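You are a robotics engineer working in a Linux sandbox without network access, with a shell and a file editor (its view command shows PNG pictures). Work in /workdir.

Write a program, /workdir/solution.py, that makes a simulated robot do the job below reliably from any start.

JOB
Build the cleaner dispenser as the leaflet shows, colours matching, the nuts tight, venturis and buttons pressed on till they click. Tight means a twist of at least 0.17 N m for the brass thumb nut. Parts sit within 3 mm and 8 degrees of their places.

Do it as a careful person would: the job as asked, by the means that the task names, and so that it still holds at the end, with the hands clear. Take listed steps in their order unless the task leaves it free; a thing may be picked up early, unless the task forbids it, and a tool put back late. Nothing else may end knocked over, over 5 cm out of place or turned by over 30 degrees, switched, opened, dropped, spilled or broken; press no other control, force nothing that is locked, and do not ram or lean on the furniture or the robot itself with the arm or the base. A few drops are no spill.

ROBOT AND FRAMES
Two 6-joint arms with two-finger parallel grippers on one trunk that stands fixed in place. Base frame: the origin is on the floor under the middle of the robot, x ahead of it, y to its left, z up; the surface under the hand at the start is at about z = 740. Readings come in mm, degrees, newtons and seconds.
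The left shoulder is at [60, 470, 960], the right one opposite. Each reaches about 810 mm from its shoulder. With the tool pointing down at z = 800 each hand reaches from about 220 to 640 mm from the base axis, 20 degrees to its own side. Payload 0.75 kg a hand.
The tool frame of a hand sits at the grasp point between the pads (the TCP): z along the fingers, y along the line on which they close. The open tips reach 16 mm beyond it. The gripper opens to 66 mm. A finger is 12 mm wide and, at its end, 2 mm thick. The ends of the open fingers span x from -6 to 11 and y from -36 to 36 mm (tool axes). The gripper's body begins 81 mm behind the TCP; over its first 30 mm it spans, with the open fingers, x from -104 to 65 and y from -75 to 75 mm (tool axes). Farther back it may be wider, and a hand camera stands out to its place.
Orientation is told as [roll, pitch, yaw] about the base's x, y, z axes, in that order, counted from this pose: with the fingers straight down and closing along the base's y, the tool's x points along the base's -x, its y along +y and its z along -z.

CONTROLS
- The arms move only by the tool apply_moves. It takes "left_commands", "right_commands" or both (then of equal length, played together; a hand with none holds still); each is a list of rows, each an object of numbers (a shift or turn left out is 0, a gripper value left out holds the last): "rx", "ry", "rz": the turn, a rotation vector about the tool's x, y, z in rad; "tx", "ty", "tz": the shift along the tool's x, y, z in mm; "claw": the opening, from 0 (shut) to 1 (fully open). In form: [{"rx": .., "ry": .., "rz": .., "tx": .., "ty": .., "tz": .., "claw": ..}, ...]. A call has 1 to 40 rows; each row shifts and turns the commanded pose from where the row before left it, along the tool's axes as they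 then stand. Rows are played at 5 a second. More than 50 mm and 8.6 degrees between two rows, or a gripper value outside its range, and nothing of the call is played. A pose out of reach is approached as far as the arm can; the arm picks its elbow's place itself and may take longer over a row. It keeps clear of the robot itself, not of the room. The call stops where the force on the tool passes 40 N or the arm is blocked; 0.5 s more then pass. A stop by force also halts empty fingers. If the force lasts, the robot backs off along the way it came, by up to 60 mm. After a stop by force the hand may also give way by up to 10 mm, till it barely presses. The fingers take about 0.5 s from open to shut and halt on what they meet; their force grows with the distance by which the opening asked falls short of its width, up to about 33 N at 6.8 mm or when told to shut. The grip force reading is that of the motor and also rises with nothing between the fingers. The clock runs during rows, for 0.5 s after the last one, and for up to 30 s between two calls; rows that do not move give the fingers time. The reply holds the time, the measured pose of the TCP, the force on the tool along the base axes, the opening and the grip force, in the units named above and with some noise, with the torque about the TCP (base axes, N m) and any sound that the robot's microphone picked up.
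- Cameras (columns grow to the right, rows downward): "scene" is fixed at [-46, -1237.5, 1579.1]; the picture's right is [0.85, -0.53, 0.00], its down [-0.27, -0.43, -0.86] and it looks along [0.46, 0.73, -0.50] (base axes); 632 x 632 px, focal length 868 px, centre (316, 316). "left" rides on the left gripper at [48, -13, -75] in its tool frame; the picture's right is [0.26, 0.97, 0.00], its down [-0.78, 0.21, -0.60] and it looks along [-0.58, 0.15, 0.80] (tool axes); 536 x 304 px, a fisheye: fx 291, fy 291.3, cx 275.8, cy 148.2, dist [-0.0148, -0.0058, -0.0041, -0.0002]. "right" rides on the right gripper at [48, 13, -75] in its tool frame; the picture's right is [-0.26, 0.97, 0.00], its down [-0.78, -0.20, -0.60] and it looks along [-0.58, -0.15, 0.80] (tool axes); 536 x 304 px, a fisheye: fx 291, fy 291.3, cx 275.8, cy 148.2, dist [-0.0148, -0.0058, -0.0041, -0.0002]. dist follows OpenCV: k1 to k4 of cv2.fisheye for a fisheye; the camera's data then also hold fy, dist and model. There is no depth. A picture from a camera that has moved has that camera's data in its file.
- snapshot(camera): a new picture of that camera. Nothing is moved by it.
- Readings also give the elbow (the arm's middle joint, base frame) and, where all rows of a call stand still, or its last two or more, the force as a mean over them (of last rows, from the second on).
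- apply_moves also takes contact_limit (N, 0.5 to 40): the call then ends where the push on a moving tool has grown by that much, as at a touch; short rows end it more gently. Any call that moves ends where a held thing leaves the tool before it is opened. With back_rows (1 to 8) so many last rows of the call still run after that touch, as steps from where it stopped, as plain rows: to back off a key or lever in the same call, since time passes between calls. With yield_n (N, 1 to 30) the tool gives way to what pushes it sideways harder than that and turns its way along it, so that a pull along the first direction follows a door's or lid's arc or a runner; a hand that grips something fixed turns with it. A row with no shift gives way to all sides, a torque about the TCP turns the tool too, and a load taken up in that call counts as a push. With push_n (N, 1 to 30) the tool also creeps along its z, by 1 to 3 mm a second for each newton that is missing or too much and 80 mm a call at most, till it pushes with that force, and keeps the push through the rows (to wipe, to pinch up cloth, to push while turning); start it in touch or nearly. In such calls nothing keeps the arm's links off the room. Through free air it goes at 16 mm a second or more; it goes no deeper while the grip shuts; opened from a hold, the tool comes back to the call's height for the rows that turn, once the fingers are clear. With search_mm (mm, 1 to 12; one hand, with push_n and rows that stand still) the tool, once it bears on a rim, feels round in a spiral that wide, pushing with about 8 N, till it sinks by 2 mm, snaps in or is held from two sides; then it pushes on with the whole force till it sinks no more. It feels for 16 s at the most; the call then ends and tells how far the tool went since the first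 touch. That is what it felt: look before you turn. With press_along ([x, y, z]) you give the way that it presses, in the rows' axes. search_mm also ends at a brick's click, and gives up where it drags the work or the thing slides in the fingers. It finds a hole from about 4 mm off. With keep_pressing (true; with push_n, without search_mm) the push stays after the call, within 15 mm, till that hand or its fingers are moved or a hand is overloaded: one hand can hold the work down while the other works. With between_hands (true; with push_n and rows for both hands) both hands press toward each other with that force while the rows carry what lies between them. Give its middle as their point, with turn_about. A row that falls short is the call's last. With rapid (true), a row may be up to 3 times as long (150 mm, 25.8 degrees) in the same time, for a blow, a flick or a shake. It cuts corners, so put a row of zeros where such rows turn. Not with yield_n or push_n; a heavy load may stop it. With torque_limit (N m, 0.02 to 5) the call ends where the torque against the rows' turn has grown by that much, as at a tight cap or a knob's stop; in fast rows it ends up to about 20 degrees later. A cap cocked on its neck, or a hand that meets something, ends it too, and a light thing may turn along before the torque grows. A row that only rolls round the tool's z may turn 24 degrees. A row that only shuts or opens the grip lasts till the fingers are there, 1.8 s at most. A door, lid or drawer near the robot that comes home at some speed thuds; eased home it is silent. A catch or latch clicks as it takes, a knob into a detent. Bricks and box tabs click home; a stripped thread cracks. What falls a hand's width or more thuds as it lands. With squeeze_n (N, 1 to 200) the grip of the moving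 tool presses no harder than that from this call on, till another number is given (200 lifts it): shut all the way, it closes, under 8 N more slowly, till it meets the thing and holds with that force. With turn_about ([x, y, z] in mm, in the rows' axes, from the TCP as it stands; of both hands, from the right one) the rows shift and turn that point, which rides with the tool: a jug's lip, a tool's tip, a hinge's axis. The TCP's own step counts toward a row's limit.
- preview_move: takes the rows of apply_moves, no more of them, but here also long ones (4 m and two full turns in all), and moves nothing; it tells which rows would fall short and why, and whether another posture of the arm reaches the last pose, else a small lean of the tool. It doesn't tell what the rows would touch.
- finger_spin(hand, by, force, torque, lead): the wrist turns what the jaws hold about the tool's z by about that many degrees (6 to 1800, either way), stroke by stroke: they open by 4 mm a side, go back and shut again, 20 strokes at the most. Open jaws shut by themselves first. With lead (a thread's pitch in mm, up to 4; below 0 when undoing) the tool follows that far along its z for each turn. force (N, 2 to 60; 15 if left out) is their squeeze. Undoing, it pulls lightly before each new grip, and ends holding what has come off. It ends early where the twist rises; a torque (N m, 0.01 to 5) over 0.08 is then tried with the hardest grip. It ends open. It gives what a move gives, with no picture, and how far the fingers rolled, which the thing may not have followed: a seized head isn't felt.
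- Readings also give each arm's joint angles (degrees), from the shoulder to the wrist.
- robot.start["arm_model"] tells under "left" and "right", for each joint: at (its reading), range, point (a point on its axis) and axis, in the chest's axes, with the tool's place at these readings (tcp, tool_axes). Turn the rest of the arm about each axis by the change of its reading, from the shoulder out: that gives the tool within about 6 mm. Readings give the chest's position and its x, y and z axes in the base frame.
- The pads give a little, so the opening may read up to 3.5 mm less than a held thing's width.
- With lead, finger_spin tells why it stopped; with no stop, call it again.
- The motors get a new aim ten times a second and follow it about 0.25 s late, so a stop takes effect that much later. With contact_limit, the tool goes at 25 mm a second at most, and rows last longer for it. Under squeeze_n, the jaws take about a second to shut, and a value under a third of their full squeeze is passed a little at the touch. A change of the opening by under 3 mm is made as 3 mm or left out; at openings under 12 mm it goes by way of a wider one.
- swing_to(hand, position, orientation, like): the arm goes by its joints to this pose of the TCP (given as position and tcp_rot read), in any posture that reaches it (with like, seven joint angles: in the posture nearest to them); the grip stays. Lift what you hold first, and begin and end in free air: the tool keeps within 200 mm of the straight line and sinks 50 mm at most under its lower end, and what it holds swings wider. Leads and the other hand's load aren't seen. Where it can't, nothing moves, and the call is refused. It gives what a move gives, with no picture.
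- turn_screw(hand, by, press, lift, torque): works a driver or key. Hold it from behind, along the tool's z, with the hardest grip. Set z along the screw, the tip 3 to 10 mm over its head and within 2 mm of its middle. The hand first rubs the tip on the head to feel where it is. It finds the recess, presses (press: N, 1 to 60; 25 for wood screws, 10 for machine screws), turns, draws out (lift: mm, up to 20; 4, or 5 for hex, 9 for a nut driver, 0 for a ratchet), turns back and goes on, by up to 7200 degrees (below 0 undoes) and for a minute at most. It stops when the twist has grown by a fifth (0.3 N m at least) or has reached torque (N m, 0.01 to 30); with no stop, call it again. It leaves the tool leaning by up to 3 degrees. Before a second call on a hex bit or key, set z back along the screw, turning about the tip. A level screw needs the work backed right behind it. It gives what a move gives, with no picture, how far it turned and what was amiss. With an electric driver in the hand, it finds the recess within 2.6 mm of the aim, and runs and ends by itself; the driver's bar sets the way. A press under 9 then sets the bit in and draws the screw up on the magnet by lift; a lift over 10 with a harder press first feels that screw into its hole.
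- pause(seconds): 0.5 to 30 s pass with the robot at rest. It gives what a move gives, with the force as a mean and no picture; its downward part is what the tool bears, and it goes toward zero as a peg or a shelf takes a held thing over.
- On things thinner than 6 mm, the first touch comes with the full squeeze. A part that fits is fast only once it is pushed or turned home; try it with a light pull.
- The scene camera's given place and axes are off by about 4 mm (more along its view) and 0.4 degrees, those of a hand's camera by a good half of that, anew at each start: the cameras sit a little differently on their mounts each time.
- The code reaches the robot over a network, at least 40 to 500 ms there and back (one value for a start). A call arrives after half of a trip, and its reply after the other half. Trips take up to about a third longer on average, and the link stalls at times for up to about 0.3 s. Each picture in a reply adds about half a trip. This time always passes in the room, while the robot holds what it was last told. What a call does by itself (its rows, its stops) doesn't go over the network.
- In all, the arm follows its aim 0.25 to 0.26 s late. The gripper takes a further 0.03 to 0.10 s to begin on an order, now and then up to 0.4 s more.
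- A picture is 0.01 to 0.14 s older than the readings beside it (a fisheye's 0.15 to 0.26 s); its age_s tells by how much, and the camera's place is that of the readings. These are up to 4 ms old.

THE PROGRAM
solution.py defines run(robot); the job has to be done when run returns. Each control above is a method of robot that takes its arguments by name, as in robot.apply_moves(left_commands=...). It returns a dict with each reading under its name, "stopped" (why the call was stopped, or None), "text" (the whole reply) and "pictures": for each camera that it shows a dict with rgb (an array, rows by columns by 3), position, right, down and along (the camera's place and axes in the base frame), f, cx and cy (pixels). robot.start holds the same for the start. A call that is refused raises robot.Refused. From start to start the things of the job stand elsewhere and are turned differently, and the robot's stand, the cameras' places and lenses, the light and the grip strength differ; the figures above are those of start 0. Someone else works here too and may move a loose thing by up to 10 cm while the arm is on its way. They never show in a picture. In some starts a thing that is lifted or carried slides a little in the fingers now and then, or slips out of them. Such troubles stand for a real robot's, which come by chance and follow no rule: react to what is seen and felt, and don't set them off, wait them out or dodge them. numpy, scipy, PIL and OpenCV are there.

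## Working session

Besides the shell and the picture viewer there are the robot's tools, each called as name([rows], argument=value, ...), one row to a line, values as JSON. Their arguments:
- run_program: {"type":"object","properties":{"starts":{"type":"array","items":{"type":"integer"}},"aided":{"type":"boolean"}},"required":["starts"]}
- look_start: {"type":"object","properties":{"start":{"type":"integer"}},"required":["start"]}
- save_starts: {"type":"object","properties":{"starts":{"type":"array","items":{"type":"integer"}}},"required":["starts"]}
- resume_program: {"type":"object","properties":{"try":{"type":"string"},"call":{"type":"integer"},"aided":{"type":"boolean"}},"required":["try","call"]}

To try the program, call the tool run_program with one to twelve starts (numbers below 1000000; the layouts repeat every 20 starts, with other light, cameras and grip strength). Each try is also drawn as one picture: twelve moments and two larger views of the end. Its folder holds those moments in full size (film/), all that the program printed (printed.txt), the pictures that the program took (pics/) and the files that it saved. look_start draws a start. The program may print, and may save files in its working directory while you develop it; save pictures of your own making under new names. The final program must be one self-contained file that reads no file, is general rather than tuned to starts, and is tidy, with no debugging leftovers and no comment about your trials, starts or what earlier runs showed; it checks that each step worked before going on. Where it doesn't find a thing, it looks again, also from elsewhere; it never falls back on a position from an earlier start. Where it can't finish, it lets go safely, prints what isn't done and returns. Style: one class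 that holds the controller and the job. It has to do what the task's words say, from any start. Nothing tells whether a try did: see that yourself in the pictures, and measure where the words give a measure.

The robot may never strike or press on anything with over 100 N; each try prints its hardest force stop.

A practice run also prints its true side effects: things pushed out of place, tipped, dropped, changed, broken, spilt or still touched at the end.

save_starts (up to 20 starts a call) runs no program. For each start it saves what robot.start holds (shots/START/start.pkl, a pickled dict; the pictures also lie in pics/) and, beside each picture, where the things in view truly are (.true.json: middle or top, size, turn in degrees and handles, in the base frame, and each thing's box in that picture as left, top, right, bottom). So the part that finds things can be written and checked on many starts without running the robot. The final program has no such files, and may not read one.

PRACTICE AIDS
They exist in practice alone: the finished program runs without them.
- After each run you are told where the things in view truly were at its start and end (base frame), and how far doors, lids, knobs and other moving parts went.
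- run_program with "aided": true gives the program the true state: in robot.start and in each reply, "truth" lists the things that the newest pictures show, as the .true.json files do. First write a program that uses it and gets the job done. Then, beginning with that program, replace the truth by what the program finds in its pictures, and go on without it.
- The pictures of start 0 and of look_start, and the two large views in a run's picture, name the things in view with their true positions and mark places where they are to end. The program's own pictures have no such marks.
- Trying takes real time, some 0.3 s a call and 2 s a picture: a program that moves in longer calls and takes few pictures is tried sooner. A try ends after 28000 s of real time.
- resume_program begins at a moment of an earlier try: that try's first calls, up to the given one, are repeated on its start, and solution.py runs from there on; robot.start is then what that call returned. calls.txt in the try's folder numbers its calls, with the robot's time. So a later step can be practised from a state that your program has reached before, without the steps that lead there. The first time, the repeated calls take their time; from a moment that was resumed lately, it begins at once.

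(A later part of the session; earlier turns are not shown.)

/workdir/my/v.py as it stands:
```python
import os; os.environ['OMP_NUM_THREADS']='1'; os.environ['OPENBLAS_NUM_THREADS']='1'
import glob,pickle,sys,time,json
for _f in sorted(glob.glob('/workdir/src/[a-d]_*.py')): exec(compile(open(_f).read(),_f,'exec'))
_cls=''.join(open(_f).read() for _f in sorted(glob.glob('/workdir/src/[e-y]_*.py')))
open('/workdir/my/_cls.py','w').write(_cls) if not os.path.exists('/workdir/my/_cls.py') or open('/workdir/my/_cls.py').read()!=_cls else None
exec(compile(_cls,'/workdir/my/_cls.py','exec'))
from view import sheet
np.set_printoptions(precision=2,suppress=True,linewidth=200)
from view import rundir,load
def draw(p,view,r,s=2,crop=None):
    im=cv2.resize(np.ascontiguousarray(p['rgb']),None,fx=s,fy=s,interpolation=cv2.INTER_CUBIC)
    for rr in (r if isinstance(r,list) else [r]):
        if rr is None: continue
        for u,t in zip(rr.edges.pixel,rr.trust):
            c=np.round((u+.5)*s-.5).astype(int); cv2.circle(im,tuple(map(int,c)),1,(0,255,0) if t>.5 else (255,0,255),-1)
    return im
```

View /workdir/runs/062_start409/film.png

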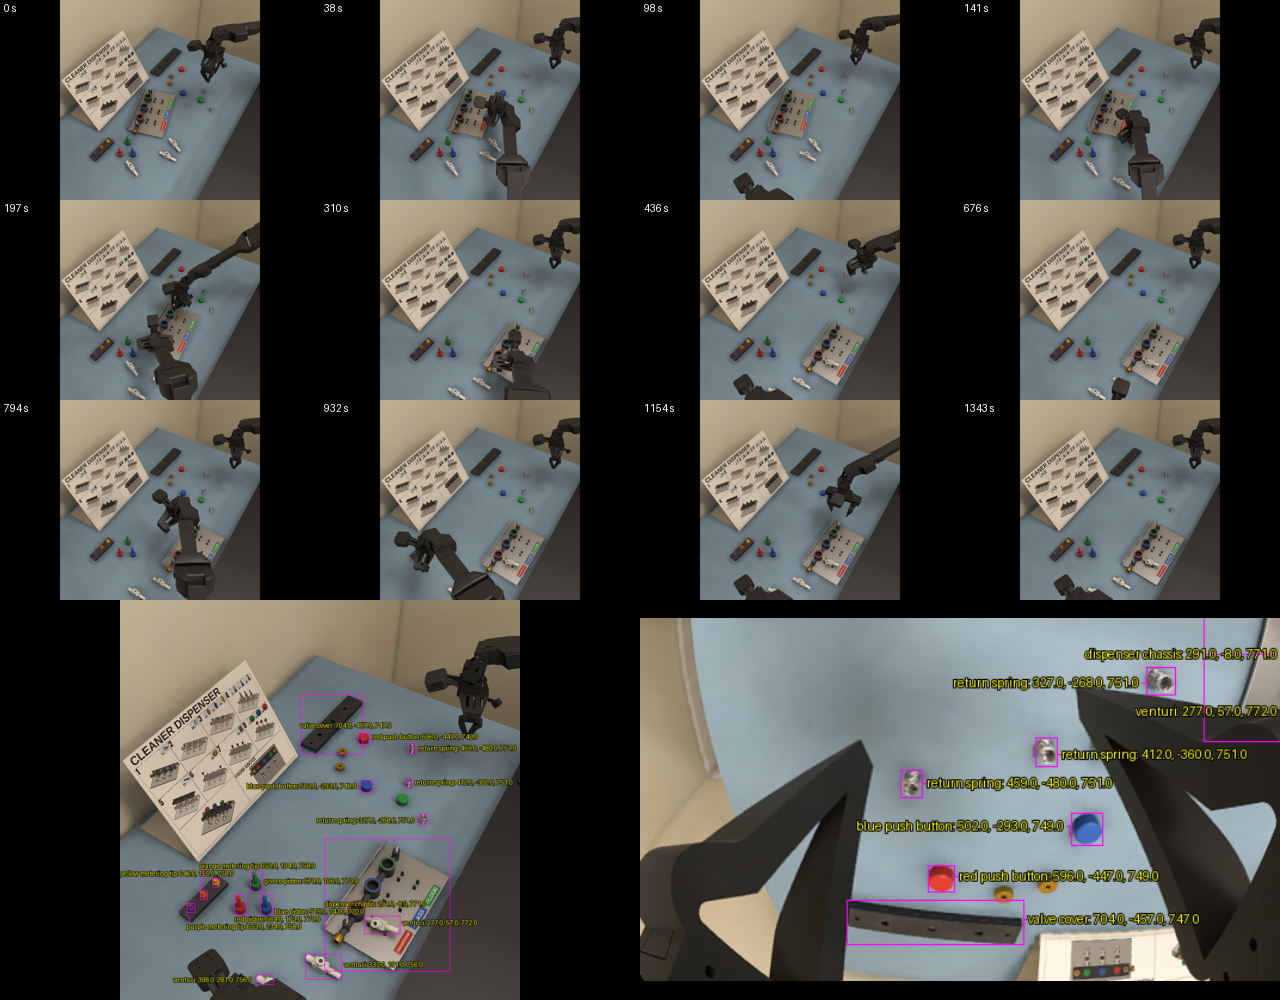

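```bash
cd /workdir; cat my/pv.py; head -3 runs/062_start409/calls.txt | cut -c1-300; ls runs/062_start409/pics | head -5; ls runs/062_start409/pics | wc -l; cat my/whole.py; cat my/dev.py; cat my/clumsy.py
```

```text
# pv.py RUN.START FROM TO cols scale [crop]: the program's own pictures
import sys,glob,os,cv2,numpy as np
from view import sheet,rundir
from PIL import Image
d=rundir(sys.argv[1]); fs=sorted((int(os.path.basename(f).split('_')[0]),f) for f in glob.glob(d+'/pics/*.png'))
fs=[(n,f) for n,f in fs if int(sys.argv[2])<=n<=int(sys.argv[3])]
ims=[np.array(Image.open(f).convert('RGB')) for _,f in fs]
if 'crop' in sys.argv: ims=[i[:220,140:410] for i in ims]
sheet(ims,int(sys.argv[4]),float(sys.argv[5]),labels=[os.path.basename(f)[:-4] for _,f in fs])
1 0.8 s swing_to
2 2.0 s pause
3 5.4 s apply_moves
000_left.json
000_left.png
000_right.json
000_right.png
000_scene.json
628
import sys; sys.path.insert(0,'/workdir/my')
from dev import *
def run(robot):
    J=begin(robot); J.verbose=2
    guarded(J,J.build)
"""dev harness: logging, checkpoints, truth comparison"""
from v import *
import traceback,copy
class Proxy:
    def __init__(s,robot,n=0): s._r=robot; s.n=n; s.start=robot.start; s.Refused=robot.Refused; s.truth={}; s.t=0
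    def __getattr__(s,name):
        f=getattr(s._r,name)
        def g(**k):
            s.n+=1; r=f(**k); s.t=r.get('time',s.t)
            if name!='snapshot': s.last=r
            if r.get('truth'): s.truth=r['truth']
            return r
        return g
def r1(x): return np.round(np.asarray(x,float),1).tolist()
def ps(F): return r1(np.r_[F[:3,3],heading(F[:3,0]),angle_between(F[:3,2],UP)])
class Dev(Assembler):
    pics=None; verbose=1
    def log(s,*a): print(f'[{s.robot.n} {s.robot.t:.0f}s]',*a,flush=True)
    def call(s,control,**k):
        r=super().call(control,**k)
        odd=[l for l in r['text'].split('\n') if any(w in l.lower() for w in('snap ','click','sound','thud','crack','stopped','left the','reach','heard','sank','roll','twist'))]
        if odd or r['stopped']: s.log(control,'|',r['stopped'],'|',' / '.join(odd)[:400])
        if control=='snapshot': s._p=r['pictures'][k['camera']]
        return r
    def look(s,arm):
        v=super().look(arm); v.rec=dict(s._p,cam=arm.hand,tag=str(s.robot.n),C=s.camera(arm),mount=arm.mount,opening=arm.opening,balance=v.balance,angles=arm.angles,fits=[],things=[(t.kind,t.colour,s.place_of(t)) for t in s.known()]); v.rec['png']=cv2.imencode('.png',np.asarray(v.rec.pop('rgb')))[1]; s.pics.append(v.rec); return v
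    def measure(s,view,thing,*a):
        b=s.place_of(thing); bt=s.tool(view.arm); r=super().measure(view,thing,*a)
        if r: view.rec['C']=s.camera(view.arm)
        if s.verbose>1 and not(s._surveying and getattr(s,'_adopting',0)==0): 
            c=lambda T,F:carry(inverse(T)@F,thing.solid.middle)
            s.log('  see',len(s.pics)-1,thing.kind,thing.colour,None if r is None else (round(r.quality,2),round(r.support),round(r.surprise,1)),'d(tool)',r1(c(s.tool(view.arm),s.place_of(thing))-c(bt,b)))
        return r
    _surveying=False
    def survey(s,*a):
        s._surveying=True
        try: super().survey(*a)
        finally: s._surveying=False; s.log('  surveyed to pic',len(s.pics),'missing',[t.kind+' '+t.colour for t in s.things if t.frame is None])
    def adopt(s,*a):
        s._adopting=1
        try: super().adopt(*a)
        finally: s._adopting=0
    def pick(s,arm,thing,grasp):
        s.log('pick',arm.hand,thing.kind,thing.colour,ps(s.place_of(thing)),'tilt',grasp.tilt,'w',grasp.width,'cost',round(grasp.cost,1)); super().pick(arm,thing,grasp); s.log('  held',arm.opening,'pt',r1(carry(thing.frame,grasp.point)))
    def drag_chassis(s,g,goal):
        s.log('drag',[round(angle_between(x[:3,2],-UP)) for _,x in g],ps(s.chassis.frame),'->',ps(goal)); super().drag_chassis(g,goal); s.log('  dragged',ps(s.chassis.frame))
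    def play_together(s,aims):
        r=super().play_together(aims); s.log('    pulled',[(r1(carry(s.tool(a),PAD)),a.opening,s.robot.last[a.hand+'_contact_force']) for a in s.arms]); return r
    def rake(s,arm,t,pull,*a): s.log('rake',t.kind,ps(t.frame),r1(pull)); super().rake(arm,t,pull,*a)
    def lift_off(s,arm): s.verbose>2 and s.log('    lift from',r1(carry(s.tool(arm),FINGERTIP)),s.robot.last[arm.hand+'_contact_force']); super().lift_off(arm)
    def find_chassis(s,arm): super().find_chassis(arm); s.log('  found',ps(s.chassis.frame))
    def set_down(s,arm,place): s.log('set_down',ps(place)); t=arm.held; super().set_down(arm,place); s.log('  lies',t.frame is not None and ps(t.frame))
    _seat=None
    def rel(s,t):
        o=s.off_seat(t,s._seat); q=s._seat[:3,:3]
        return r1(np.r_[q@o[:3,3],np.degrees(q@pose_twist(o)[3:])])
    def over_seat(s,arm,seat,h):
        if s._seat is None or abs(s._seat[2,3]-seat[2,3])>.1 or np.linalg.norm((s._seat-seat)[:2,3])>3 or np.abs(s._seat-seat)[:3,:3].max()>.01: s._seat=seat
        return super().over_seat(arm,seat,h)
    def settle(s,arm,goal,learning=0.0):
        a0=arm.angles; want=s.angles_for(arm,goal,a0); r=super().settle(arm,goal,learning); d=lambda x:np.degrees(x).round(2)
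        if s.verbose>2: print('      trav',d(want-a0),'miss',d(arm.angles-want),'lag',d(arm.lag))
        if s.verbose>1: s.log('    settle miss',r1(-s.miss(arm,goal,PAD)),*(('rel',s.rel(arm.held)) if arm.held and s._seat is not None else ()))
        return r
    def swing(s,arm,aim,**k):
        r=super().swing(arm,aim,**k)
        if s._twisting: s._tz+=(arm.torque[2],)
        if s._pressing: s.log('    press',r1(s.tool(arm)[:3,3]-s._p0),s.robot.last[arm.hand+'_contact_force'])
        return r
    _pressing=False
    def press_home(s,arm):
        s._pressing=True; s._p0=s.tool(arm)[:3,3]
        try: return super().press_home(arm)
        finally: s._pressing=False
    def leave_seated(s,arm,seat):
        t=arm.held; s._seat=seat; s.log('  leaving',s.rel(t))
        try: super().leave_seated(arm,seat)
        finally: s.log('  left',t.kind,t.colour,t.frame is not None and s.rel(t)); s._seat=None
    def play_aims(s,arm,aims,**k):
        r=super().play_aims(arm,aims,**k)
        if 'torque_limit' in k: s.log('    turned to',r1(np.degrees(arm.angles[5])),'lim',k['torque_limit'],'Tz',arm.torque[2],'open',arm.opening,'in tool',r1(carry(inverse(s.tool(arm))@s.place_of(s._nut),9*UP)),s.robot.last[arm.hand+'_contact_force'])
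        return r
    _twisting=False; _tz=()
    def grip_nut(s,arm,nut,deg):
        s._nut=nut; super().grip_nut(arm,nut,deg); s._tz=(); s.log('    nut',r1(nut.frame[:3,3]),'chassis',ps(s.chassis.frame),'in tool',r1(carry(inverse(s.tool(arm))@s.place_of(nut),9*UP)))
    def persist(s,step,*a):
        name=step.__name__+''.join('_'+str(getattr(x,'hand',x)) for x in a if not isinstance(x,list))
        s.log('STEP',name); r=super().persist(step,*a); s.save(name); return r
    def seek(s,t):
        if t.frame is None: s.log('seek',t.kind,t.colour,t.last is not None and r1(t.last))
        super().seek(t)
    def lose(s,t):
        if t.frame is not None: s.log('  lose',t.kind,t.colour,ps(s.place_of(t)),'pic',len(s.pics)-1)
        super().lose(t)
    def feel_in(s,arm):
        b=s.rel(arm.held); super().feel_in(arm); s.log('    feel_in',b,'->',s.rel(arm.held))
    def recover(s):
        if sys.exc_info()[0] not in (None,RuntimeError): traceback.print_exc(file=sys.stdout)
        s.log('RECOVER',[(a.hand,a.opening,a.held and a.held.kind) for a in s.arms],'pic',len(s.pics)); super().recover()
    def save(s,name):
        st={k:v for k,v in vars(s).items() if k not in('robot','pics','_p','_nut')}
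        pickle.dump((s.robot.n,st),open(f'ck_{name}.pkl','wb')); s.log('CK',name,'pic',len(s.pics))
    def truth(s,*kinds):
        for t in s.robot.truth if isinstance(s.robot.truth,list) else []:
            if any(k in t['name'] for k in kinds): print('     T',t['name'],t['centre'],t.get('foot_top_z'),t.get('yaw'),t.get('tilt'))
def begin(robot,ck=None,cls=Dev):
    if ck is None: J=cls(Proxy(robot))
    else:
        n,st=pickle.load(open(rundir(ck[0])+f'/ck_{ck[1]}.pkl','rb')); J=cls.__new__(cls); J.__dict__.update(st); J.robot=Proxy(robot,n)
        for a in J.arms: a.__dict__.setdefault('casts',[getattr(a,'balance',0)])
        for t in J.things: t.solid=solid_of(t.kind,t.colour,'seated' if t.fitted or getattr(t,'seated',0) else 'loose'); t.__dict__.setdefault('last',None); t.__dict__.setdefault('seated',t.fitted)
    J.pics=[]; return J
def guarded(J,f):
    t0=time.time(); out=sys.stdout; sys.stdout=open('log.txt','w')
    try: f()
    except Exception: traceback.print_exc(file=sys.stdout)
    J.log('real',round(time.time()-t0),'cpu',round(time.process_time()),'MB',__import__('resource').getrusage(0).ru_maxrss//1024)
    sys.stdout.close(); sys.stdout=out; L=open('log.txt').read().split('\n'); print(sum(l.startswith('setback') for l in L),'setbacks;',*[l[:90] for l in L if l.startswith(('Stopped','The disp','Traceback'))])
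    pickle.dump(dict(pics=J.pics,start=J.robot.start),open('dev.pkl','wb'))
import sys; sys.path.insert(0,'/workdir/my')
from drops import *
def run(robot):
    J=begin(robot,cls=Clumsy); J.verbose=2; J.rng=np.random.default_rng(int(robot.start['left_position'][0]*10+robot.start['right_position'][2]*1000))
    guarded(J,J.build)
```

View /workdir/runs/062_start401/film.png

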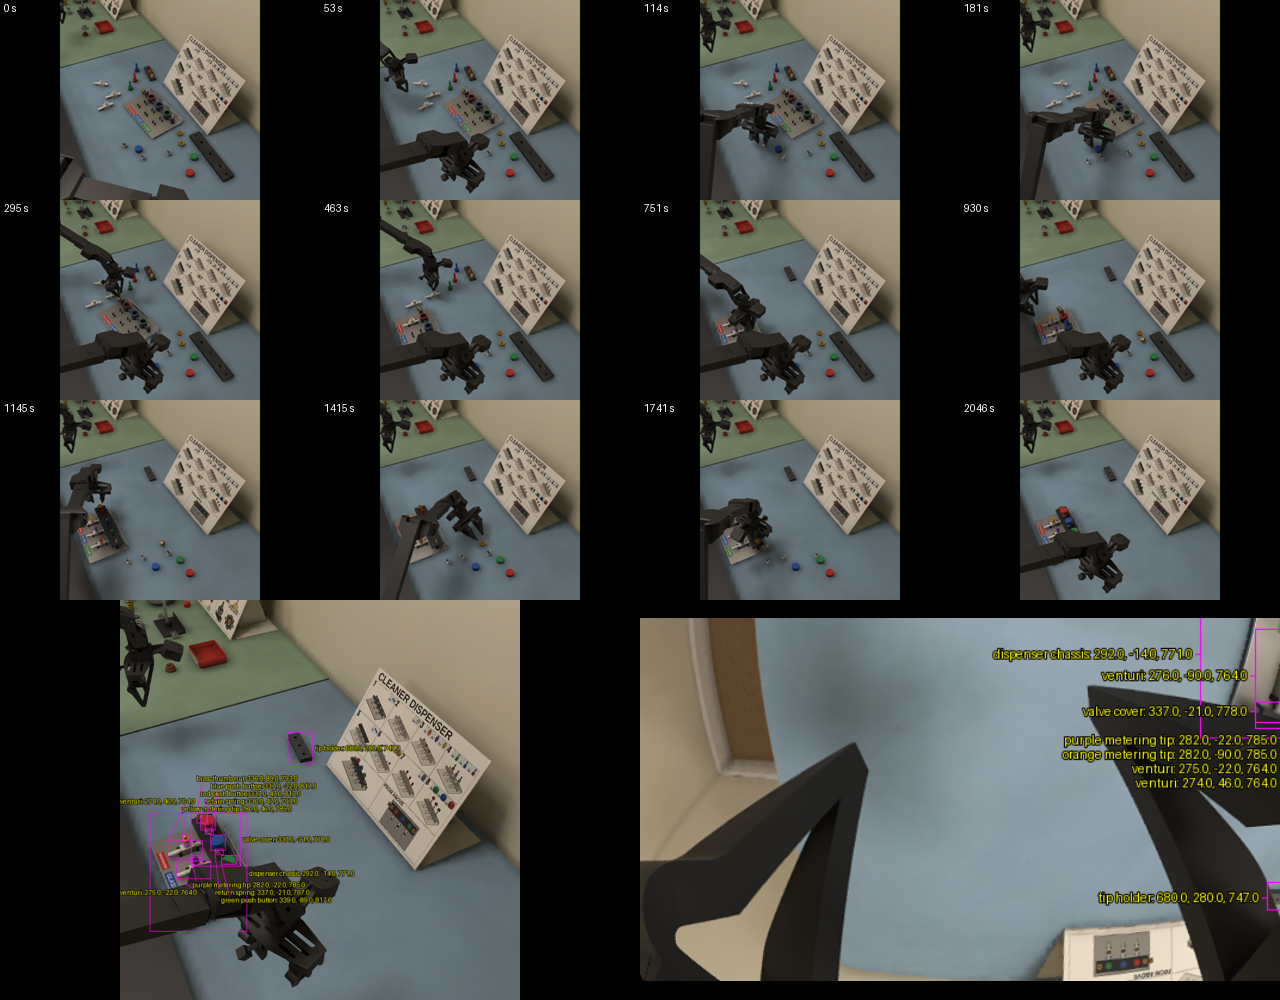

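```bash
cd /workdir; grep -c . runs/062_start401/calls.txt; awk '$2>860 && $2<1500 && $4=="snapshot"' runs/062_start401/calls.txt | tr '\n' ';' | cut -c1-3000; ls runs/062_start401/pics | grep png | sed -n '60,175p' | tr '\n' ' '; cat my/drops.py
```

```text
1309
574 864.5 s snapshot;576 867.9 s snapshot;578 872.2 s snapshot;580 877.3 s snapshot;582 880.4 s snapshot;584 883.3 s snapshot;586 886.3 s snapshot;588 890.8 s snapshot;590 894.3 s snapshot;592 898.6 s snapshot;595 905.3 s snapshot;597 908.5 s snapshot;599 911.3 s snapshot;601 914.3 s snapshot;603 917.6 s snapshot;605 920.7 s snapshot;607 923.3 s snapshot;609 926.2 s snapshot;611 930.1 s snapshot;613 933.5 s snapshot;615 937.8 s snapshot;617 941.8 s snapshot;619 944.7 s snapshot;621 947.6 s snapshot;623 950.5 s snapshot;625 954.6 s snapshot;627 958.0 s snapshot;629 962.3 s snapshot;633 971.7 s snapshot;635 975.2 s snapshot;637 979.6 s snapshot;639 983.2 s snapshot;643 989.2 s snapshot;651 999.2 s snapshot;659 1007.8 s snapshot;663 1013.8 s snapshot;671 1023.7 s snapshot;680 1036.0 s snapshot;682 1039.6 s snapshot;686 1047.0 s snapshot;693 1060.9 s snapshot;695 1064.4 s snapshot;699 1072.2 s snapshot;707 1085.6 s snapshot;728 1111.0 s snapshot;732 1119.1 s snapshot;740 1132.4 s snapshot;752 1145.4 s snapshot;757 1157.7 s snapshot;760 1162.3 s snapshot;777 1195.1 s snapshot;791 1223.0 s snapshot;805 1251.9 s snapshot;819 1281.9 s snapshot;833 1311.6 s snapshot;847 1340.6 s snapshot;861 1363.3 s snapshot;877 1389.9 s snapshot;888 1405.3 s snapshot;897 1421.0 s snapshot;899 1424.4 s snapshot;903 1430.3 s snapshot;912 1444.7 s snapshot;914 1448.1 s snapshot;916 1451.8 s snapshot;920 1460.2 s snapshot;929 1475.5 s snapshot;931 1478.8 s snapshot;935 1487.1 s snapshot;943 1499.6 s snapshot;
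1283_right.png 1288_right.png 1296_right.png 1315_right.png 1319_right.png 131_right.png 1327_right.png 1346_right.png 1350_right.png 1358_right.png 1375_right.png 140_right.png 149_right.png 155_left.png 167_right.png 185_left.png 189_left.png 198_right.png 216_left.png 220_left.png 229_right.png 246_left.png 251_left.png 259_right.png 277_left.png 279_left.png 281_left.png 284_right.png 287_right.png 292_left.png 304_left.png 324_left.png 329_left.png 337_left.png 354_left.png 358_left.png 366_left.png 394_left.png 399_left.png 410_left.png 423_left.png 427_left.png 435_left.png 451_left.png 455_left.png 467_left.png 482_left.png 486_left.png 495_left.png 509_left.png 513_left.png 522_left.png 536_left.png 540_left.png 548_left.png 568_left.png 571_right.png 575_right.png 585_right.png 587_right.png 591_right.png 600_right.png 602_right.png 604_right.png 607_right.png 609_right.png 611_right.png 613_right.png 615_right.png 617_right.png 619_right.png 621_right.png 623_right.png 625_right.png 627_right.png 629_right.png 631_right.png 634_right.png 636_right.png 638_right.png 640_right.png 642_right.png 644_right.png 647_left.png 649_left.png 651_left.png 653_left.png 655_left.png 657_left.png 659_left.png 661_left.png 664_left.png 666_left.png 668_left.png 670_left.png 672_left.png 674_left.png 676_left.png 678_left.png 680_left.png 682_left.png 686_right.png 688_right.png 691_right.png 693_right.png 697_right.png 705_right.png 713_right.png 717_right.png 725_right.png 735_right.png 737_right.png 741_right.png 748_right.png 750_right.png 754_right.png """dev: parts are let fall in mid-carry"""
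from dev import *
class Dropper(Dev):
    _drop=None; rng=np.random.default_rng(0)
    def look(s,arm):
        v=super().look(arm); v.rec['truth']=s.robot.truth; v.rec['upset']=s.upset; return v
    def play_aims(s,arm,aims,rest=1,opening=None,**k):
        if s._drop is None or not arm.held or len(aims)<8: return super().play_aims(arm,aims,rest=rest,opening=opening,**k)
        n=int(3+s._drop*(len(aims)-4)); s._drop=None
        rows=rows_for(arm,aims[:n+2],0); rows[max(0,len(rows)-3)]['claw']=1.0
        s.call('apply_moves',**{arm.hand+'_commands':rows[:40]}); arm.aim=aims[:n+2][-1]
        s.log('DROP',arm.held.kind,arm.held.colour,f'{n}/{len(aims)}',r1(s.tool(arm)[:3,3]))
        Assembler.play_aims(s,arm,[],rest=4,opening=0)
        return 'the held thing left the tool'
class Clumsy(Dropper):
    chance=.3; _done=()
    def offer(s,arm,seat):
        key=(arm.held.kind,round(seat[0,3]/10))
        if key not in s._done:
            s._done+=(key,)
            if s.rng.random()<s.chance and key[0]!='cover': s._drop=s.rng.uniform(0,.6)
        return super().offer(arm,seat)
    def adopt(s,view,kind,paint,frame):
        b=s.known(); super().adopt(view,kind,paint,frame)
        for t in s.known():
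            if s.upset and not any(t is o for o in b):
                c=carry(t.frame,t.solid.middle); w=min(s.robot.truth or [dict(centre=[0,0,0],name='-')],key=lambda w:np.linalg.norm(c-w['centre']))
                s.log('FOUND',t.kind,t.colour,ps(t.frame),'pic',len(s.pics)-1,'truth',(w['name'],w['centre'],w.get('tilt')) if np.linalg.norm(c-w['centre'])<20 else None)
    def make_handy(s,t,*a): s.log('make_handy',t.kind,ps(s.place_of(t))); super().make_handy(t,*a)
```

```bash
cd /workdir; awk '$1>535 && $1<580' runs/062_start401/calls.txt | tr '\n' ';'; cd my; python3 pv.py 62.401 568 615 4 0.62
```

```text
536 803.9 s apply_moves;537 803.9 s snapshot;538 807.8 s apply_moves;539 808.7 s swing_to;540 809.7 s pause;541 809.8 s snapshot;542 811.5 s apply_moves;543 812.4 s swing_to;544 813.4 s pause;545 815.0 s apply_moves;546 816.6 s apply_moves;547 817.7 s pause;548 819.5 s apply_moves;549 823.5 s apply_moves;550 823.6 s snapshot;551 827.8 s apply_moves;552 827.9 s snapshot;553 831.3 s apply_moves;554 831.3 s snapshot;555 834.8 s apply_moves;556 834.9 s snapshot;557 837.9 s apply_moves;558 838.0 s snapshot;559 841.1 s apply_moves;560 841.2 s snapshot;561 844.0 s apply_moves;562 844.1 s snapshot;563 847.1 s apply_moves;564 847.1 s snapshot;565 850.9 s apply_moves;566 851.0 s snapshot;567 853.7 s apply_moves;568 853.8 s snapshot;569 856.7 s apply_moves;570 856.8 s snapshot;571 859.8 s apply_moves;572 859.8 s snapshot;573 864.4 s apply_moves;574 864.5 s snapshot;575 867.7 s apply_moves;576 867.9 s snapshot;577 872.1 s apply_moves;578 872.2 s snapshot;579 877.2 s apply_moves;
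```

View /workdir/my/a.png

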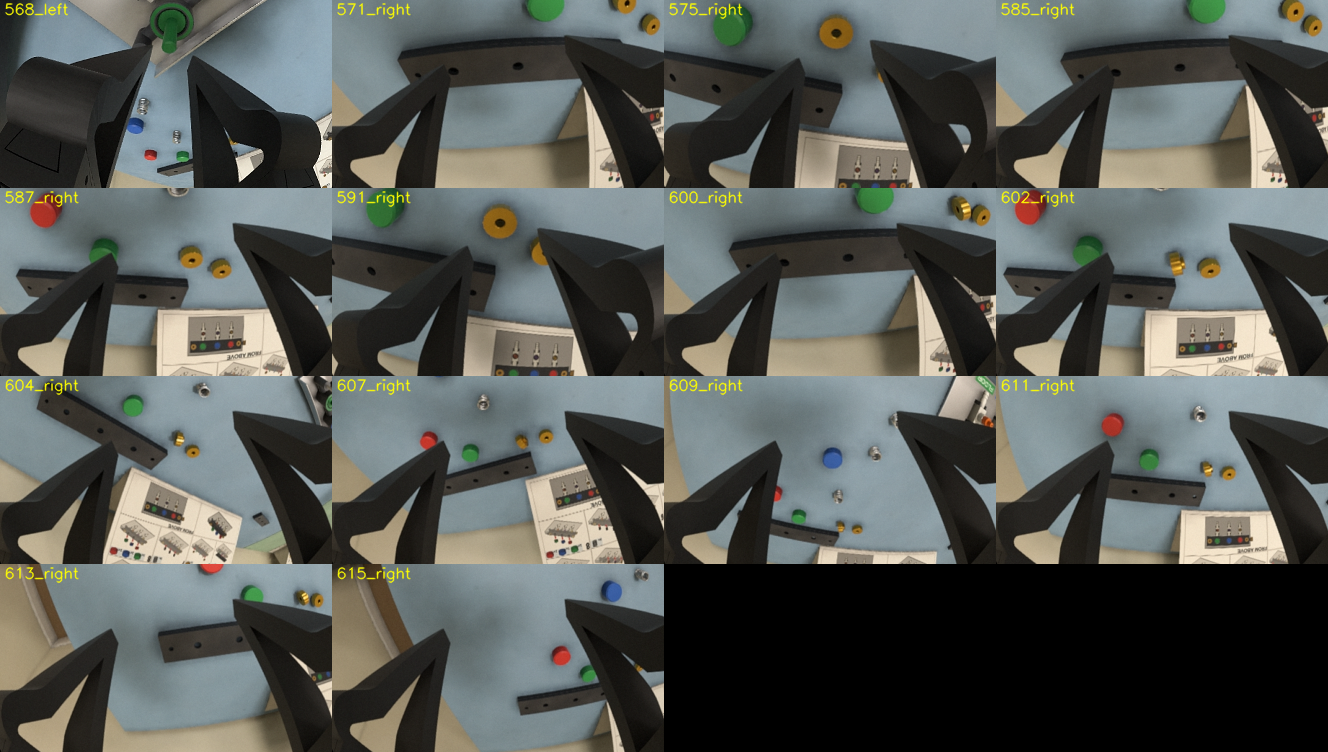

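```bash
cd /workdir; cat my/v.py; cp my/whole.py solution.py
```

```text
import os; os.environ['OMP_NUM_THREADS']='1'; os.environ['OPENBLAS_NUM_THREADS']='1'
import glob,pickle,sys,time,json
for _f in sorted(glob.glob('/workdir/src/[a-d]_*.py')): exec(compile(open(_f).read(),_f,'exec'))
_cls=''.join(open(_f).read() for _f in sorted(glob.glob('/workdir/src/[e-y]_*.py')))
open('/workdir/my/_cls.py','w').write(_cls) if not os.path.exists('/workdir/my/_cls.py') or open('/workdir/my/_cls.py').read()!=_cls else None
exec(compile(_cls,'/workdir/my/_cls.py','exec'))
from view import sheet
np.set_printoptions(precision=2,suppress=True,linewidth=200)
from view import rundir,load
def draw(p,view,r,s=2,crop=None):
    im=cv2.resize(np.ascontiguousarray(p['rgb']),None,fx=s,fy=s,interpolation=cv2.INTER_CUBIC)
    for rr in (r if isinstance(r,list) else [r]):
        if rr is None: continue
        for u,t in zip(rr.edges.pixel,rr.trust):
            c=np.round((u+.5)*s-.5).astype(int); cv2.circle(im,tuple(map(int,c)),1,(0,255,0) if t>.5 else (255,0,255),-1)
    return im
```

run_program(starts=[401,409], aided=true)

```text
start 401: the program ran to its end; ended at 1924 s after 1214 calls; force stops 0; side effects: none; picture: runs/063_start401/film.png
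truly, at the start (base frame, mm): dispenser chassis middle [553.0, 7.0, 771.0], turned -82.0 degrees; red piston middle [579.0, 262.0, 770.0], turned 108.0 degrees; yellow metering tip middle [675.0, 242.0, 758.0], turned 82.0 degrees; return spring middle [362.0, -127.0, 751.0], turned 126.0 degrees; blue piston middle [625.0, 341.0, 770.0], turned 87.0 degrees; purple metering tip middle [686.0, 321.0, 758.0], turned 82.0 degrees; return spring middle [407.0, -221.0, 751.0], turned 72.0 degrees; green piston middle [531.0, 212.0, 770.0], turned 94.0 degrees; orange metering tip middle [681.0, 282.0, 758.0], turned 82.0 degrees; return spring middle [514.0, -250.0, 751.0], turned 118.0 degrees; valve cover middle [669.0, -335.0, 747.0], turned -90.0 degrees; venturi middle [368.0, 140.0, 756.0], turned -84.0 degrees; red push button middle [545.0, -371.0, 749.0], turned 91.0 degrees; venturi middle [428.0, 199.0, 756.0], turned -94.0 degrees; blue push button middle [410.0, -171.0, 749.0], turned 115.0 degrees; venturi middle [402.0, 318.0, 756.0], turned -126.0 degrees
truly, at the end (base frame, mm): dispenser chassis middle [291.0, -12.0, 771.0], turned -90.0 degrees; red piston middle [336.0, 48.0, 790.0], turned 62.0 degrees; yellow metering tip middle [280.0, 48.0, 785.0], turned 37.0 degrees; purple metering tip middle [280.0, -20.0, 785.0], turned 36.0 degrees; return spring middle [336.0, -20.0, 797.0], turned 102.0 degrees; orange metering tip middle [280.0, -88.0, 785.0], turned 21.0 degrees; return spring middle [335.0, 48.0, 797.0], turned 148.0 degrees; valve cover middle [335.0, -19.0, 778.0], turned -90.0 degrees; venturi middle [273.0, -88.0, 764.0], turned -89.0 degrees; red push button middle [336.0, 48.0, 817.0], turned 138.0 degrees; venturi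 middle [273.0, -20.0, 764.0], turned -90.0 degrees; blue push button middle [336.0, -20.0, 817.0], turned 140.0 degrees; venturi middle [273.0, 48.0, 764.0], turned -90.0 degrees; green push button middle [336.0, -88.0, 817.0], turned 135.0 degrees; brass thumb nut middle [336.0, 90.0, 793.0], turned 87.0 degrees; tip holder middle [680.0, 282.0, 747.0], turned -99.0 degrees
2 setbacks; The dispenser is built.

start 409: the program ran to its end; ended at 1816 s after 1139 calls; force stops 0; side effects: none; picture: runs/063_start409/film.png
truly, at the start (base frame, mm): dispenser chassis middle [568.0, -96.0, 771.0], turned -73.0 degrees; red piston middle [564.0, 173.0, 770.0], turned 95.0 degrees; yellow metering tip middle [646.0, 155.0, 758.0], turned 85.0 degrees; return spring middle [327.0, -268.0, 751.0], turned 123.0 degrees; blue piston middle [515.0, 143.0, 770.0], turned 70.0 degrees; purple metering tip middle [653.0, 234.0, 758.0], turned 85.0 degrees; return spring middle [412.0, -360.0, 751.0], turned 55.0 degrees; green piston middle [570.0, 106.0, 770.0], turned 94.0 degrees; orange metering tip middle [650.0, 194.0, 758.0], turned 85.0 degrees; return spring middle [459.0, -480.0, 751.0], turned 102.0 degrees; valve cover middle [704.0, -457.0, 747.0], turned -92.0 degrees; venturi middle [382.0, 6.0, 756.0], turned -112.0 degrees; red push button middle [596.0, -447.0, 749.0], turned 85.0 degrees; venturi middle [378.0, 72.0, 756.0], turned -88.0 degrees; blue push button middle [502.0, -293.0, 749.0], turned 69.0 degrees; venturi middle [480.0, 201.0, 756.0], turned -110.0 degrees
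truly, at the end (base frame, mm): dispenser chassis middle [297.0, -20.0, 771.0], turned -91.0 degrees; red piston middle [342.0, 39.0, 790.0], turned 63.0 degrees; yellow metering tip middle [287.0, 40.0, 785.0], turned 40.0 degrees; return spring middle [340.0, -96.0, 797.0], turned 153.0 degrees; blue piston middle [341.0, -28.0, 790.0], turned 39.0 degrees; purple metering tip middle [286.0, -28.0, 785.0], turned 54.0 degrees; return spring middle [342.0, -28.0, 797.0], turned 95.0 degrees; green piston middle [340.0, -96.0, 790.0], turned 65.0 degrees; orange metering tip middle [285.0, -96.0, 785.0], turned 40.0 degrees; return spring middle [343.0, 39.0, 797.0], turned 162.0 degrees; valve cover middle [341.0, -29.0, 778.0], turned -91.0 degrees; venturi middle [279.0, -28.0, 764.0], turned -91.0 degrees; red push button middle [342.0, 39.0, 817.0], turned 143.0 degrees; venturi middle [278.0, -96.0, 764.0], turned -90.0 degrees; blue push button middle [341.0, -28.0, 817.0], turned 113.0 degrees; venturi middle [280.0, 40.0, 764.0], turned -91.0 degrees
2 setbacks; The dispenser is built.
```

```bash
cd /workdir; cp my/solution_062.py solution.py; grep -n -B14 -A14 "^setback" runs/063_start409/log.txt | cut -c1-200; echo ==========; grep -n -B22 -A25 "^setback" runs/063_start401/log.txt | cut -c1-200
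```

```text
115-[201 352s]     settle miss [-0.6, -0.4, 1.5] rel [0.4, -0.6, 2.1, -0.0, -0.1, 0.2]
116-[203 354s]     settle miss [-0.4, -0.5, 3.4] rel [0.5, -0.4, 1.9, -0.0, -0.1, 0.1]
117-[205 356s]     press [0.0, 0.5, -0.2] [1.4, -3.6, 14.7]
118-[206 357s] swing_to | None | heard: snap
119-[207 358s]     press [-0.7, 0.1, -1.4] [0.2, -1.4, 17.9]
120-[207 358s]   leaving [0.4, -0.9, 0.5, 0.3, 0.0, -0.1]
121-[212 364s]   see 41 chassis steel (0.73, 341, 0.4) d(tool) [-0.1, -0.0, -0.0]
122-[212 364s]   see 41 venturi white (0.71, 93, 0.1) d(tool) [-0.1, 0.1, -0.0]
123-[212 364s]   left venturi white [-0.1, 0.1, 0.0, 0.0, 0.2, -0.1]
124-[212 364s] CK install_venturi_white_-68.0 pic 42
125-[212 364s] STEP install_venturi_white_0.0
126-[212 364s] pick left venturi white [402.6, 284.8, 740.0, -90.0, 0.0] tilt 0 w 20 cost 2.1
127-[215 371s]     settle miss [-0.8, -0.3, -1.2]
128-[216 371s]   lose venturi white [402.6, 284.8, 740.0, -90.0, 0.0] pic 42
129:setback: the venturi is not where it was
130-[216 371s] RECOVER [('left', 32.9, None), ('right', 65.5, None)] pic 43
131-[218 374s] seek venturi white [402.6, 284.8, 740.0]
132-[220 378s]   see 43 venturi white (0.68, 58, 0.2) d(tool) [0.7, 0.2, -0.0]
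133-[220 378s] pick left venturi white [343.1, 195.1, 740.0, -89.7, 0.0] tilt 0 w 17 cost 4.8
134-[223 385s]     settle miss [-0.0, 0.1, -0.4]
135-[224 385s]   see 44 venturi white (0.78, 109, 0.0) d(tool) [-0.0, 0.0, -0.0]
136-[227 389s]     settle miss [0.6, -0.1, 0.3]
137-[228 390s]   held 15.9 pt [4.2, 0.0, 12.3]
138-[228 390s] set_down [341.8, 180.0, 739.3, -90.0, 0.0]
139-[231 394s]     settle miss [-0.1, -0.8, 0.4]
140-[232 394s]   see 45 venturi white (0.71, 113, 0.7) d(tool) [-0.1, 0.2, 0.6]
141-[235 398s]     settle miss [0.7, 1.4, 0.1]
142-[237 400s]     settle miss [1.3, 0.5, 0.6]
143-[240 404s]   see 46 venturi white (0.82, 109, 0.1) d(tool) [0.1, -0.3, -0.1]
--
315-[496 754s] set_down [545.0, -450.0, 739.5, -90.0, 0.0]
316-[499 758s]     settle miss [-0.3, 0.4, -1.2]
317-[500 758s]   see 76 button red (0.66, 50, 0.4) d(tool) [-0.0, 0.1, 0.2]
318-[503 762s]     settle miss [-0.4, 0.2, -0.1]
319-[505 764s]     settle miss [0.0, 0.2, 1.1]
320-[508 768s]   see 77 button red (0.77, 61, 0.0) d(tool) [-0.0, -0.2, -0.0]
321-[508 768s]   lies [545.1, -450.0, 740.0, 0.0, 0.0]
322-[508 768s] pick right nut brass [619.3, -364.1, 740.0, -0.0, 0.0] tilt 0 w 24.0 cost 1.6
323-[511 774s]     settle miss [1.4, -0.3, 2.4]
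324-[512 774s]   see 78 nut brass (0.77, 36, 0.1) d(tool) [-0.3, -0.1, -0.1]
325-[515 778s]     settle miss [-0.1, 0.3, -0.1]
326-[516 780s]   held 23.3 pt [3.6, 0.0, 11.9]
327-[516 780s] set_down [545.0, -360.0, 740.0, -90.0, 0.0]
328-[517 782s] apply_moves | stopped in row 9 (right hand): the held thing left the tool; the commanded pose is now the measured one | stopped in row 9 (right hand): the held thing left the tool; the 
329:setback: stopped in row 9 (right hand): the held thing left the tool; the commanded pose is now the measured one
330-[517 782s] RECOVER [('left', 65.9, None), ('right', 0.0, 'nut')] pic 79
331-[518 783s]   lose nut brass [544.5, -356.2, 771.3, -0.5, 1.3] pic 78
332-[519 785s]   lose cover black [705.7, -453.5, 740.1, 88.2, 0.0] pic 78
333-[519 785s] seek cover black [705.7, -453.5, 740.1]
334-[521 789s]   see 79 cover black (0.8, 233, 0.1) d(tool) [8.3, 0.4, -3.2]
335-[521 789s]   lose cover black [706.1, -453.4, 740.0, 88.2, 0.0] pic 79
336-[523 793s]   see 80 cover black (0.8, 232, 0.0) d(tool) [8.2, 0.3, -2.4]
337-[523 793s] seek nut brass [544.5, -356.2, 771.3]
338-[525 798s]   see 81 nut brass (0.74, 49, 1.9) d(tool) [2.0, 0.2, -1.2]
339-[525 798s]   lose nut brass [528.2, -389.0, 754.3, 180.0, 179.1] pic 81
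340-[527 801s]   see 82 nut brass (0.8, 52, 1.0) d(tool) [1.9, -0.1, -0.9]
341-[527 801s] rake cover [706.8, -453.1, 740.0, 88.3, 0.0] [-69.8, 2.1, -0.0]
342-[530 809s]     settle miss [1.6, -1.0, 2.6]
343-[531 809s]   see 83 cover black (0.86, 111, 1.2) d(tool) [-0.6, -0.5, -0.2]
==========
24-[37 72s]   see 14 chassis steel (0.78, 383, 6.3) d(tool) [-3.0, -0.5, -0.3]
25-[39 76s]   see 15 chassis steel (0.73, 483, 35.4) d(tool) [3.9, -0.3, 1.0]
26-[41 80s]   see 16 chassis steel (0.78, 366, 10.1) d(tool) [0.8, 2.0, 0.2]
27-[43 86s]   see 17 nut brass (0.67, 13, 0.3) d(tool) [1.6, -0.7, 0.1]
28-[43 86s]   see 17 spring wire (0.84, 21, 0.3) d(tool) [1.2, -0.9, 0.1]
29-[43 86s]   see 17 spring wire (0.83, 20, 0.1) d(tool) [0.8, -0.6, 0.0]
30-[43 86s]   see 17 button green (0.83, 29, 0.4) d(tool) [1.6, -1.0, 0.1]
31-[45 89s]   see 18 cover black (0.81, 119, 0.0) d(tool) [3.3, 0.8, 0.0]
32-[45 89s]   see 18 button red (0.84, 34, 0.1) d(tool) [0.9, -0.2, -0.0]
33-[47 92s]   see 19 nut brass (0.75, 16, 0.2) d(tool) [1.2, -0.0, 0.0]
34-[51 99s]   see 21 button blue (0.87, 32, 0.7) d(tool) [2.4, 0.0, -0.6]
35-[53 102s]   see 22 spring wire (0.87, 17, 0.0) d(tool) [0.4, 0.5, -0.1]
36-[53 102s]   surveyed to pic 23 missing []
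37-[53 102s] CK get_ready pic 23
38-[53 102s] STEP draw_chassis_near
39-[53 102s] pick right spring wire [364.1, -126.4, 740.0, 0.0, 0.0] tilt 0 w 16.4 cost 0.0
40-[56 109s]     settle miss [1.9, 1.5, 1.1]
41-[57 109s]   see 23 spring wire (0.78, 41, 1.3) d(tool) [-0.5, -1.9, 0.0]
42-[60 112s]     settle miss [4.1, -1.7, 1.7]
43-[63 115s]     settle miss [-2.4, 1.1, -0.2]
44-[66 118s]     settle miss [-1.0, 0.8, -0.0]
45-[68 121s]   lose spring wire [365.5, -127.3, 740.0, 0.0, 0.0] pic 23
46:setback: the fingers did not close on the spring
47-[68 121s] RECOVER [('left', 65.9, None), ('right', 28.9, None)] pic 24
48-[70 124s] seek spring wire [365.5, -127.3, 740.0]
49-[100 178s]   see 38 spring wire (0.65, 14, 0.1) d(tool) [1.7, -2.8, -0.4]
50-[100 178s]   surveyed to pic 39 missing []
51-[100 178s]   lose spring wire [408.4, -74.2, 748.2, 121.4, 89.9] pic 38
52-[102 182s]   see 39 spring wire (0.54, 24, 0.8) d(tool) [4.4, 0.0, -1.7]
53-[103 186s] pick left venturi white [376.3, 139.7, 740.0, -84.0, 0.0] tilt 0 w 20 cost 2.1
54-[106 193s]     settle miss [2.2, -1.5, 1.4]
55-[107 193s]   see 40 venturi white (0.77, 115, 0.1) d(tool) [-0.0, -0.1, -0.0]
56-[110 196s]     settle miss [0.4, 0.6, -0.2]
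57-[111 198s]   held 18.7 pt [4.0, 0.0, 11.8]
58-[111 198s] set_down [326.8, 180.0, 739.3, -90.0, 0.0]
59-[114 203s]     settle miss [-1.1, 0.7, -1.1]
60-[115 203s]   see 41 venturi white (0.71, 137, 0.6) d(tool) [0.0, -0.0, 0.1]
61-[118 206s]     settle miss [-0.5, -0.6, -0.1]
62-[120 208s]     settle miss [1.1, -0.7, 1.3]
63-[123 212s]   see 42 venturi white (0.78, 116, 0.1) d(tool) [0.3, -0.0, 0.1]
64-[123 212s]   lies [327.5, 179.3, 740.0, -90.0, 0.0]
65-[124 217s] pick right spring wire [407.3, -75.8, 748.3, 126.2, 89.3] tilt 85 w 16.4 cost 8.4
66-[127 224s]     settle miss [-1.8, 1.7, 1.1]
67-[128 224s]   see 43 spring wire (0.42, 23, 0.1) d(tool) [2.4, -2.2, 0.4]
68-[131 228s]     settle miss [0.5, -0.3, 0.6]
69-[132 230s]   held 15.6 pt [3.1, 0.0, 12.6]
70-[132 230s] set_down [356.5, -218.6, 748.2, 126.2, 89.3]
71-[135 235s]     settle miss [0.0, -0.7, -2.7]
--
300-[510 785s]     settle miss [0.7, -0.6, 1.5] rel [0.7, 0.8, 31.5, 1.9, -3.7, -0.1]
301-[511 785s]   see 89 piston green (0.51, 51, 1.8) d(tool) [-0.0, 0.1, -0.8]
302-[511 785s]   see 89 chassis steel (0.73, 83, 0.3) d(tool) [0.0, -0.1, -0.1]
303-[514 788s]     settle miss [-0.1, -0.6, 0.9] rel [0.5, 0.1, 24.9, 1.8, -2.7, 0.2]
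304-[516 790s]     settle miss [-0.0, -0.0, 0.3] rel [-0.0, 0.1, 15.3, 1.1, -1.7, 0.2]
305-[518 792s]     settle miss [0.1, -0.1, 0.4] rel [0.1, 0.1, 6.7, 0.5, -0.8, 0.2]
306-[520 794s]     settle miss [-0.3, -0.2, 2.2] rel [0.3, -0.2, 0.7, 0.1, -0.2, -0.1]
307-[520 794s]   leaving [0.3, -0.2, 0.7, 0.1, -0.2, -0.1]
308-[525 800s]   see 90 chassis steel (0.7, 84, 0.5) d(tool) [-0.1, 0.3, 0.0]
309-[525 800s]   left piston green [0.0, 0.0, 0.0, 0.0, 0.0, 0.0]
310-[525 800s] CK install_piston_green_68.0 pic 91
311-[525 800s] STEP install_cover_black_0.0
312-[525 800s]   lose cover black [672.5, -335.5, 740.2, 90.1, 0.0] pic 90
313-[525 800s] seek cover black [672.5, -335.5, 740.2]
314-[528 810s]   see 91 cover black (0.78, 187, 0.1) d(tool) [7.4, 1.3, -2.4]
315-[528 810s]   lose cover black [671.8, -333.6, 740.0, 90.2, 0.0] pic 91
316-[530 814s]   see 92 cover black (0.8, 172, 0.1) d(tool) [4.1, 1.5, -1.2]
317-[530 814s] pick right nut brass [593.1, -230.1, 740.0, 0.0, 0.0] tilt 4 w 24.0 cost 1.8
318-[533 821s]     settle miss [-0.3, 0.4, 1.9]
319-[534 821s]   see 93 nut brass (0.81, 41, 0.5) d(tool) [-0.0, 0.8, -0.3]
320-[537 824s]     settle miss [-0.1, -0.1, 1.3]
321-[539 828s]   lose nut brass [592.7, -229.5, 740.0, 0.0, 0.0] pic 93
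322:setback: the fingers did not close on the nut
323-[539 828s] RECOVER [('left', 65.9, None), ('right', 37.4, None)] pic 94
324-[541 830s]   lose cover black [671.9, -333.7, 740.0, 90.2, 0.0] pic 93
325-[541 830s] seek cover black [671.9, -333.7, 740.0]
326-[543 834s]   see 94 cover black (0.78, 183, 0.1) d(tool) [7.2, 1.0, -2.2]
327-[543 834s]   lose cover black [671.6, -333.8, 740.0, 90.2, 0.0] pic 94
328-[545 838s]   see 95 cover black (0.78, 180, 0.0) d(tool) [6.0, 0.7, -1.4]
329-[545 838s] seek nut brass [592.7, -229.5, 740.0]
330-[547 842s]   see 96 nut brass (0.61, 30, 0.3) d(tool) [0.0, -0.2, 0.4]
331-[547 842s]   lose nut brass [593.5, -225.1, 751.7, -59.1, 89.1] pic 96
332-[549 846s]   see 97 nut brass (0.56, 28, 0.4) d(tool) [-0.6, -0.2, 0.9]
333-[549 846s] pick right nut brass [593.8, -225.3, 751.5, -60.4, 89.2] tilt 90 w 13.639999999999999 cost 5.1
334-[552 852s]     settle miss [0.2, 0.3, 0.4]
335-[553 852s]   see 98 nut brass (0.66, 38, 0.6) d(tool) [0.8, 0.0, -0.5]
336-[556 855s]     settle miss [-0.9, 0.9, -0.1]
337-[557 857s]   held 13.7 pt [3.3, 0.0, 11.9]
338-[557 857s] set_down [541.8, -174.0, 751.6, -60.4, 89.2]
339-[560 862s]     settle miss [-0.1, 0.3, -1.3]
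340-[561 862s]   see 99 nut brass (0.7, 45, 12.2) d(tool) [6.2, 1.9, -4.1]
341-[564 865s]     settle miss [-0.7, 1.5, 0.7]
342-[566 866s]     settle miss [1.0, 1.1, 5.0]
343-[568 871s]   lose nut brass [542.7, -172.9, 740.0, -24.5, 0.0] pic 99
344-[568 871s]   lies False
345-[568 871s] seek nut brass [542.7, -172.9, 740.0]
346-[570 874s]   see 100 nut brass (0.74, 29, 0.2) d(tool) [0.7, 0.3, -0.5]
347-[570 874s]   lose nut brass [540.2, -173.8, 752.1, -59.5, 89.2] pic 100
```

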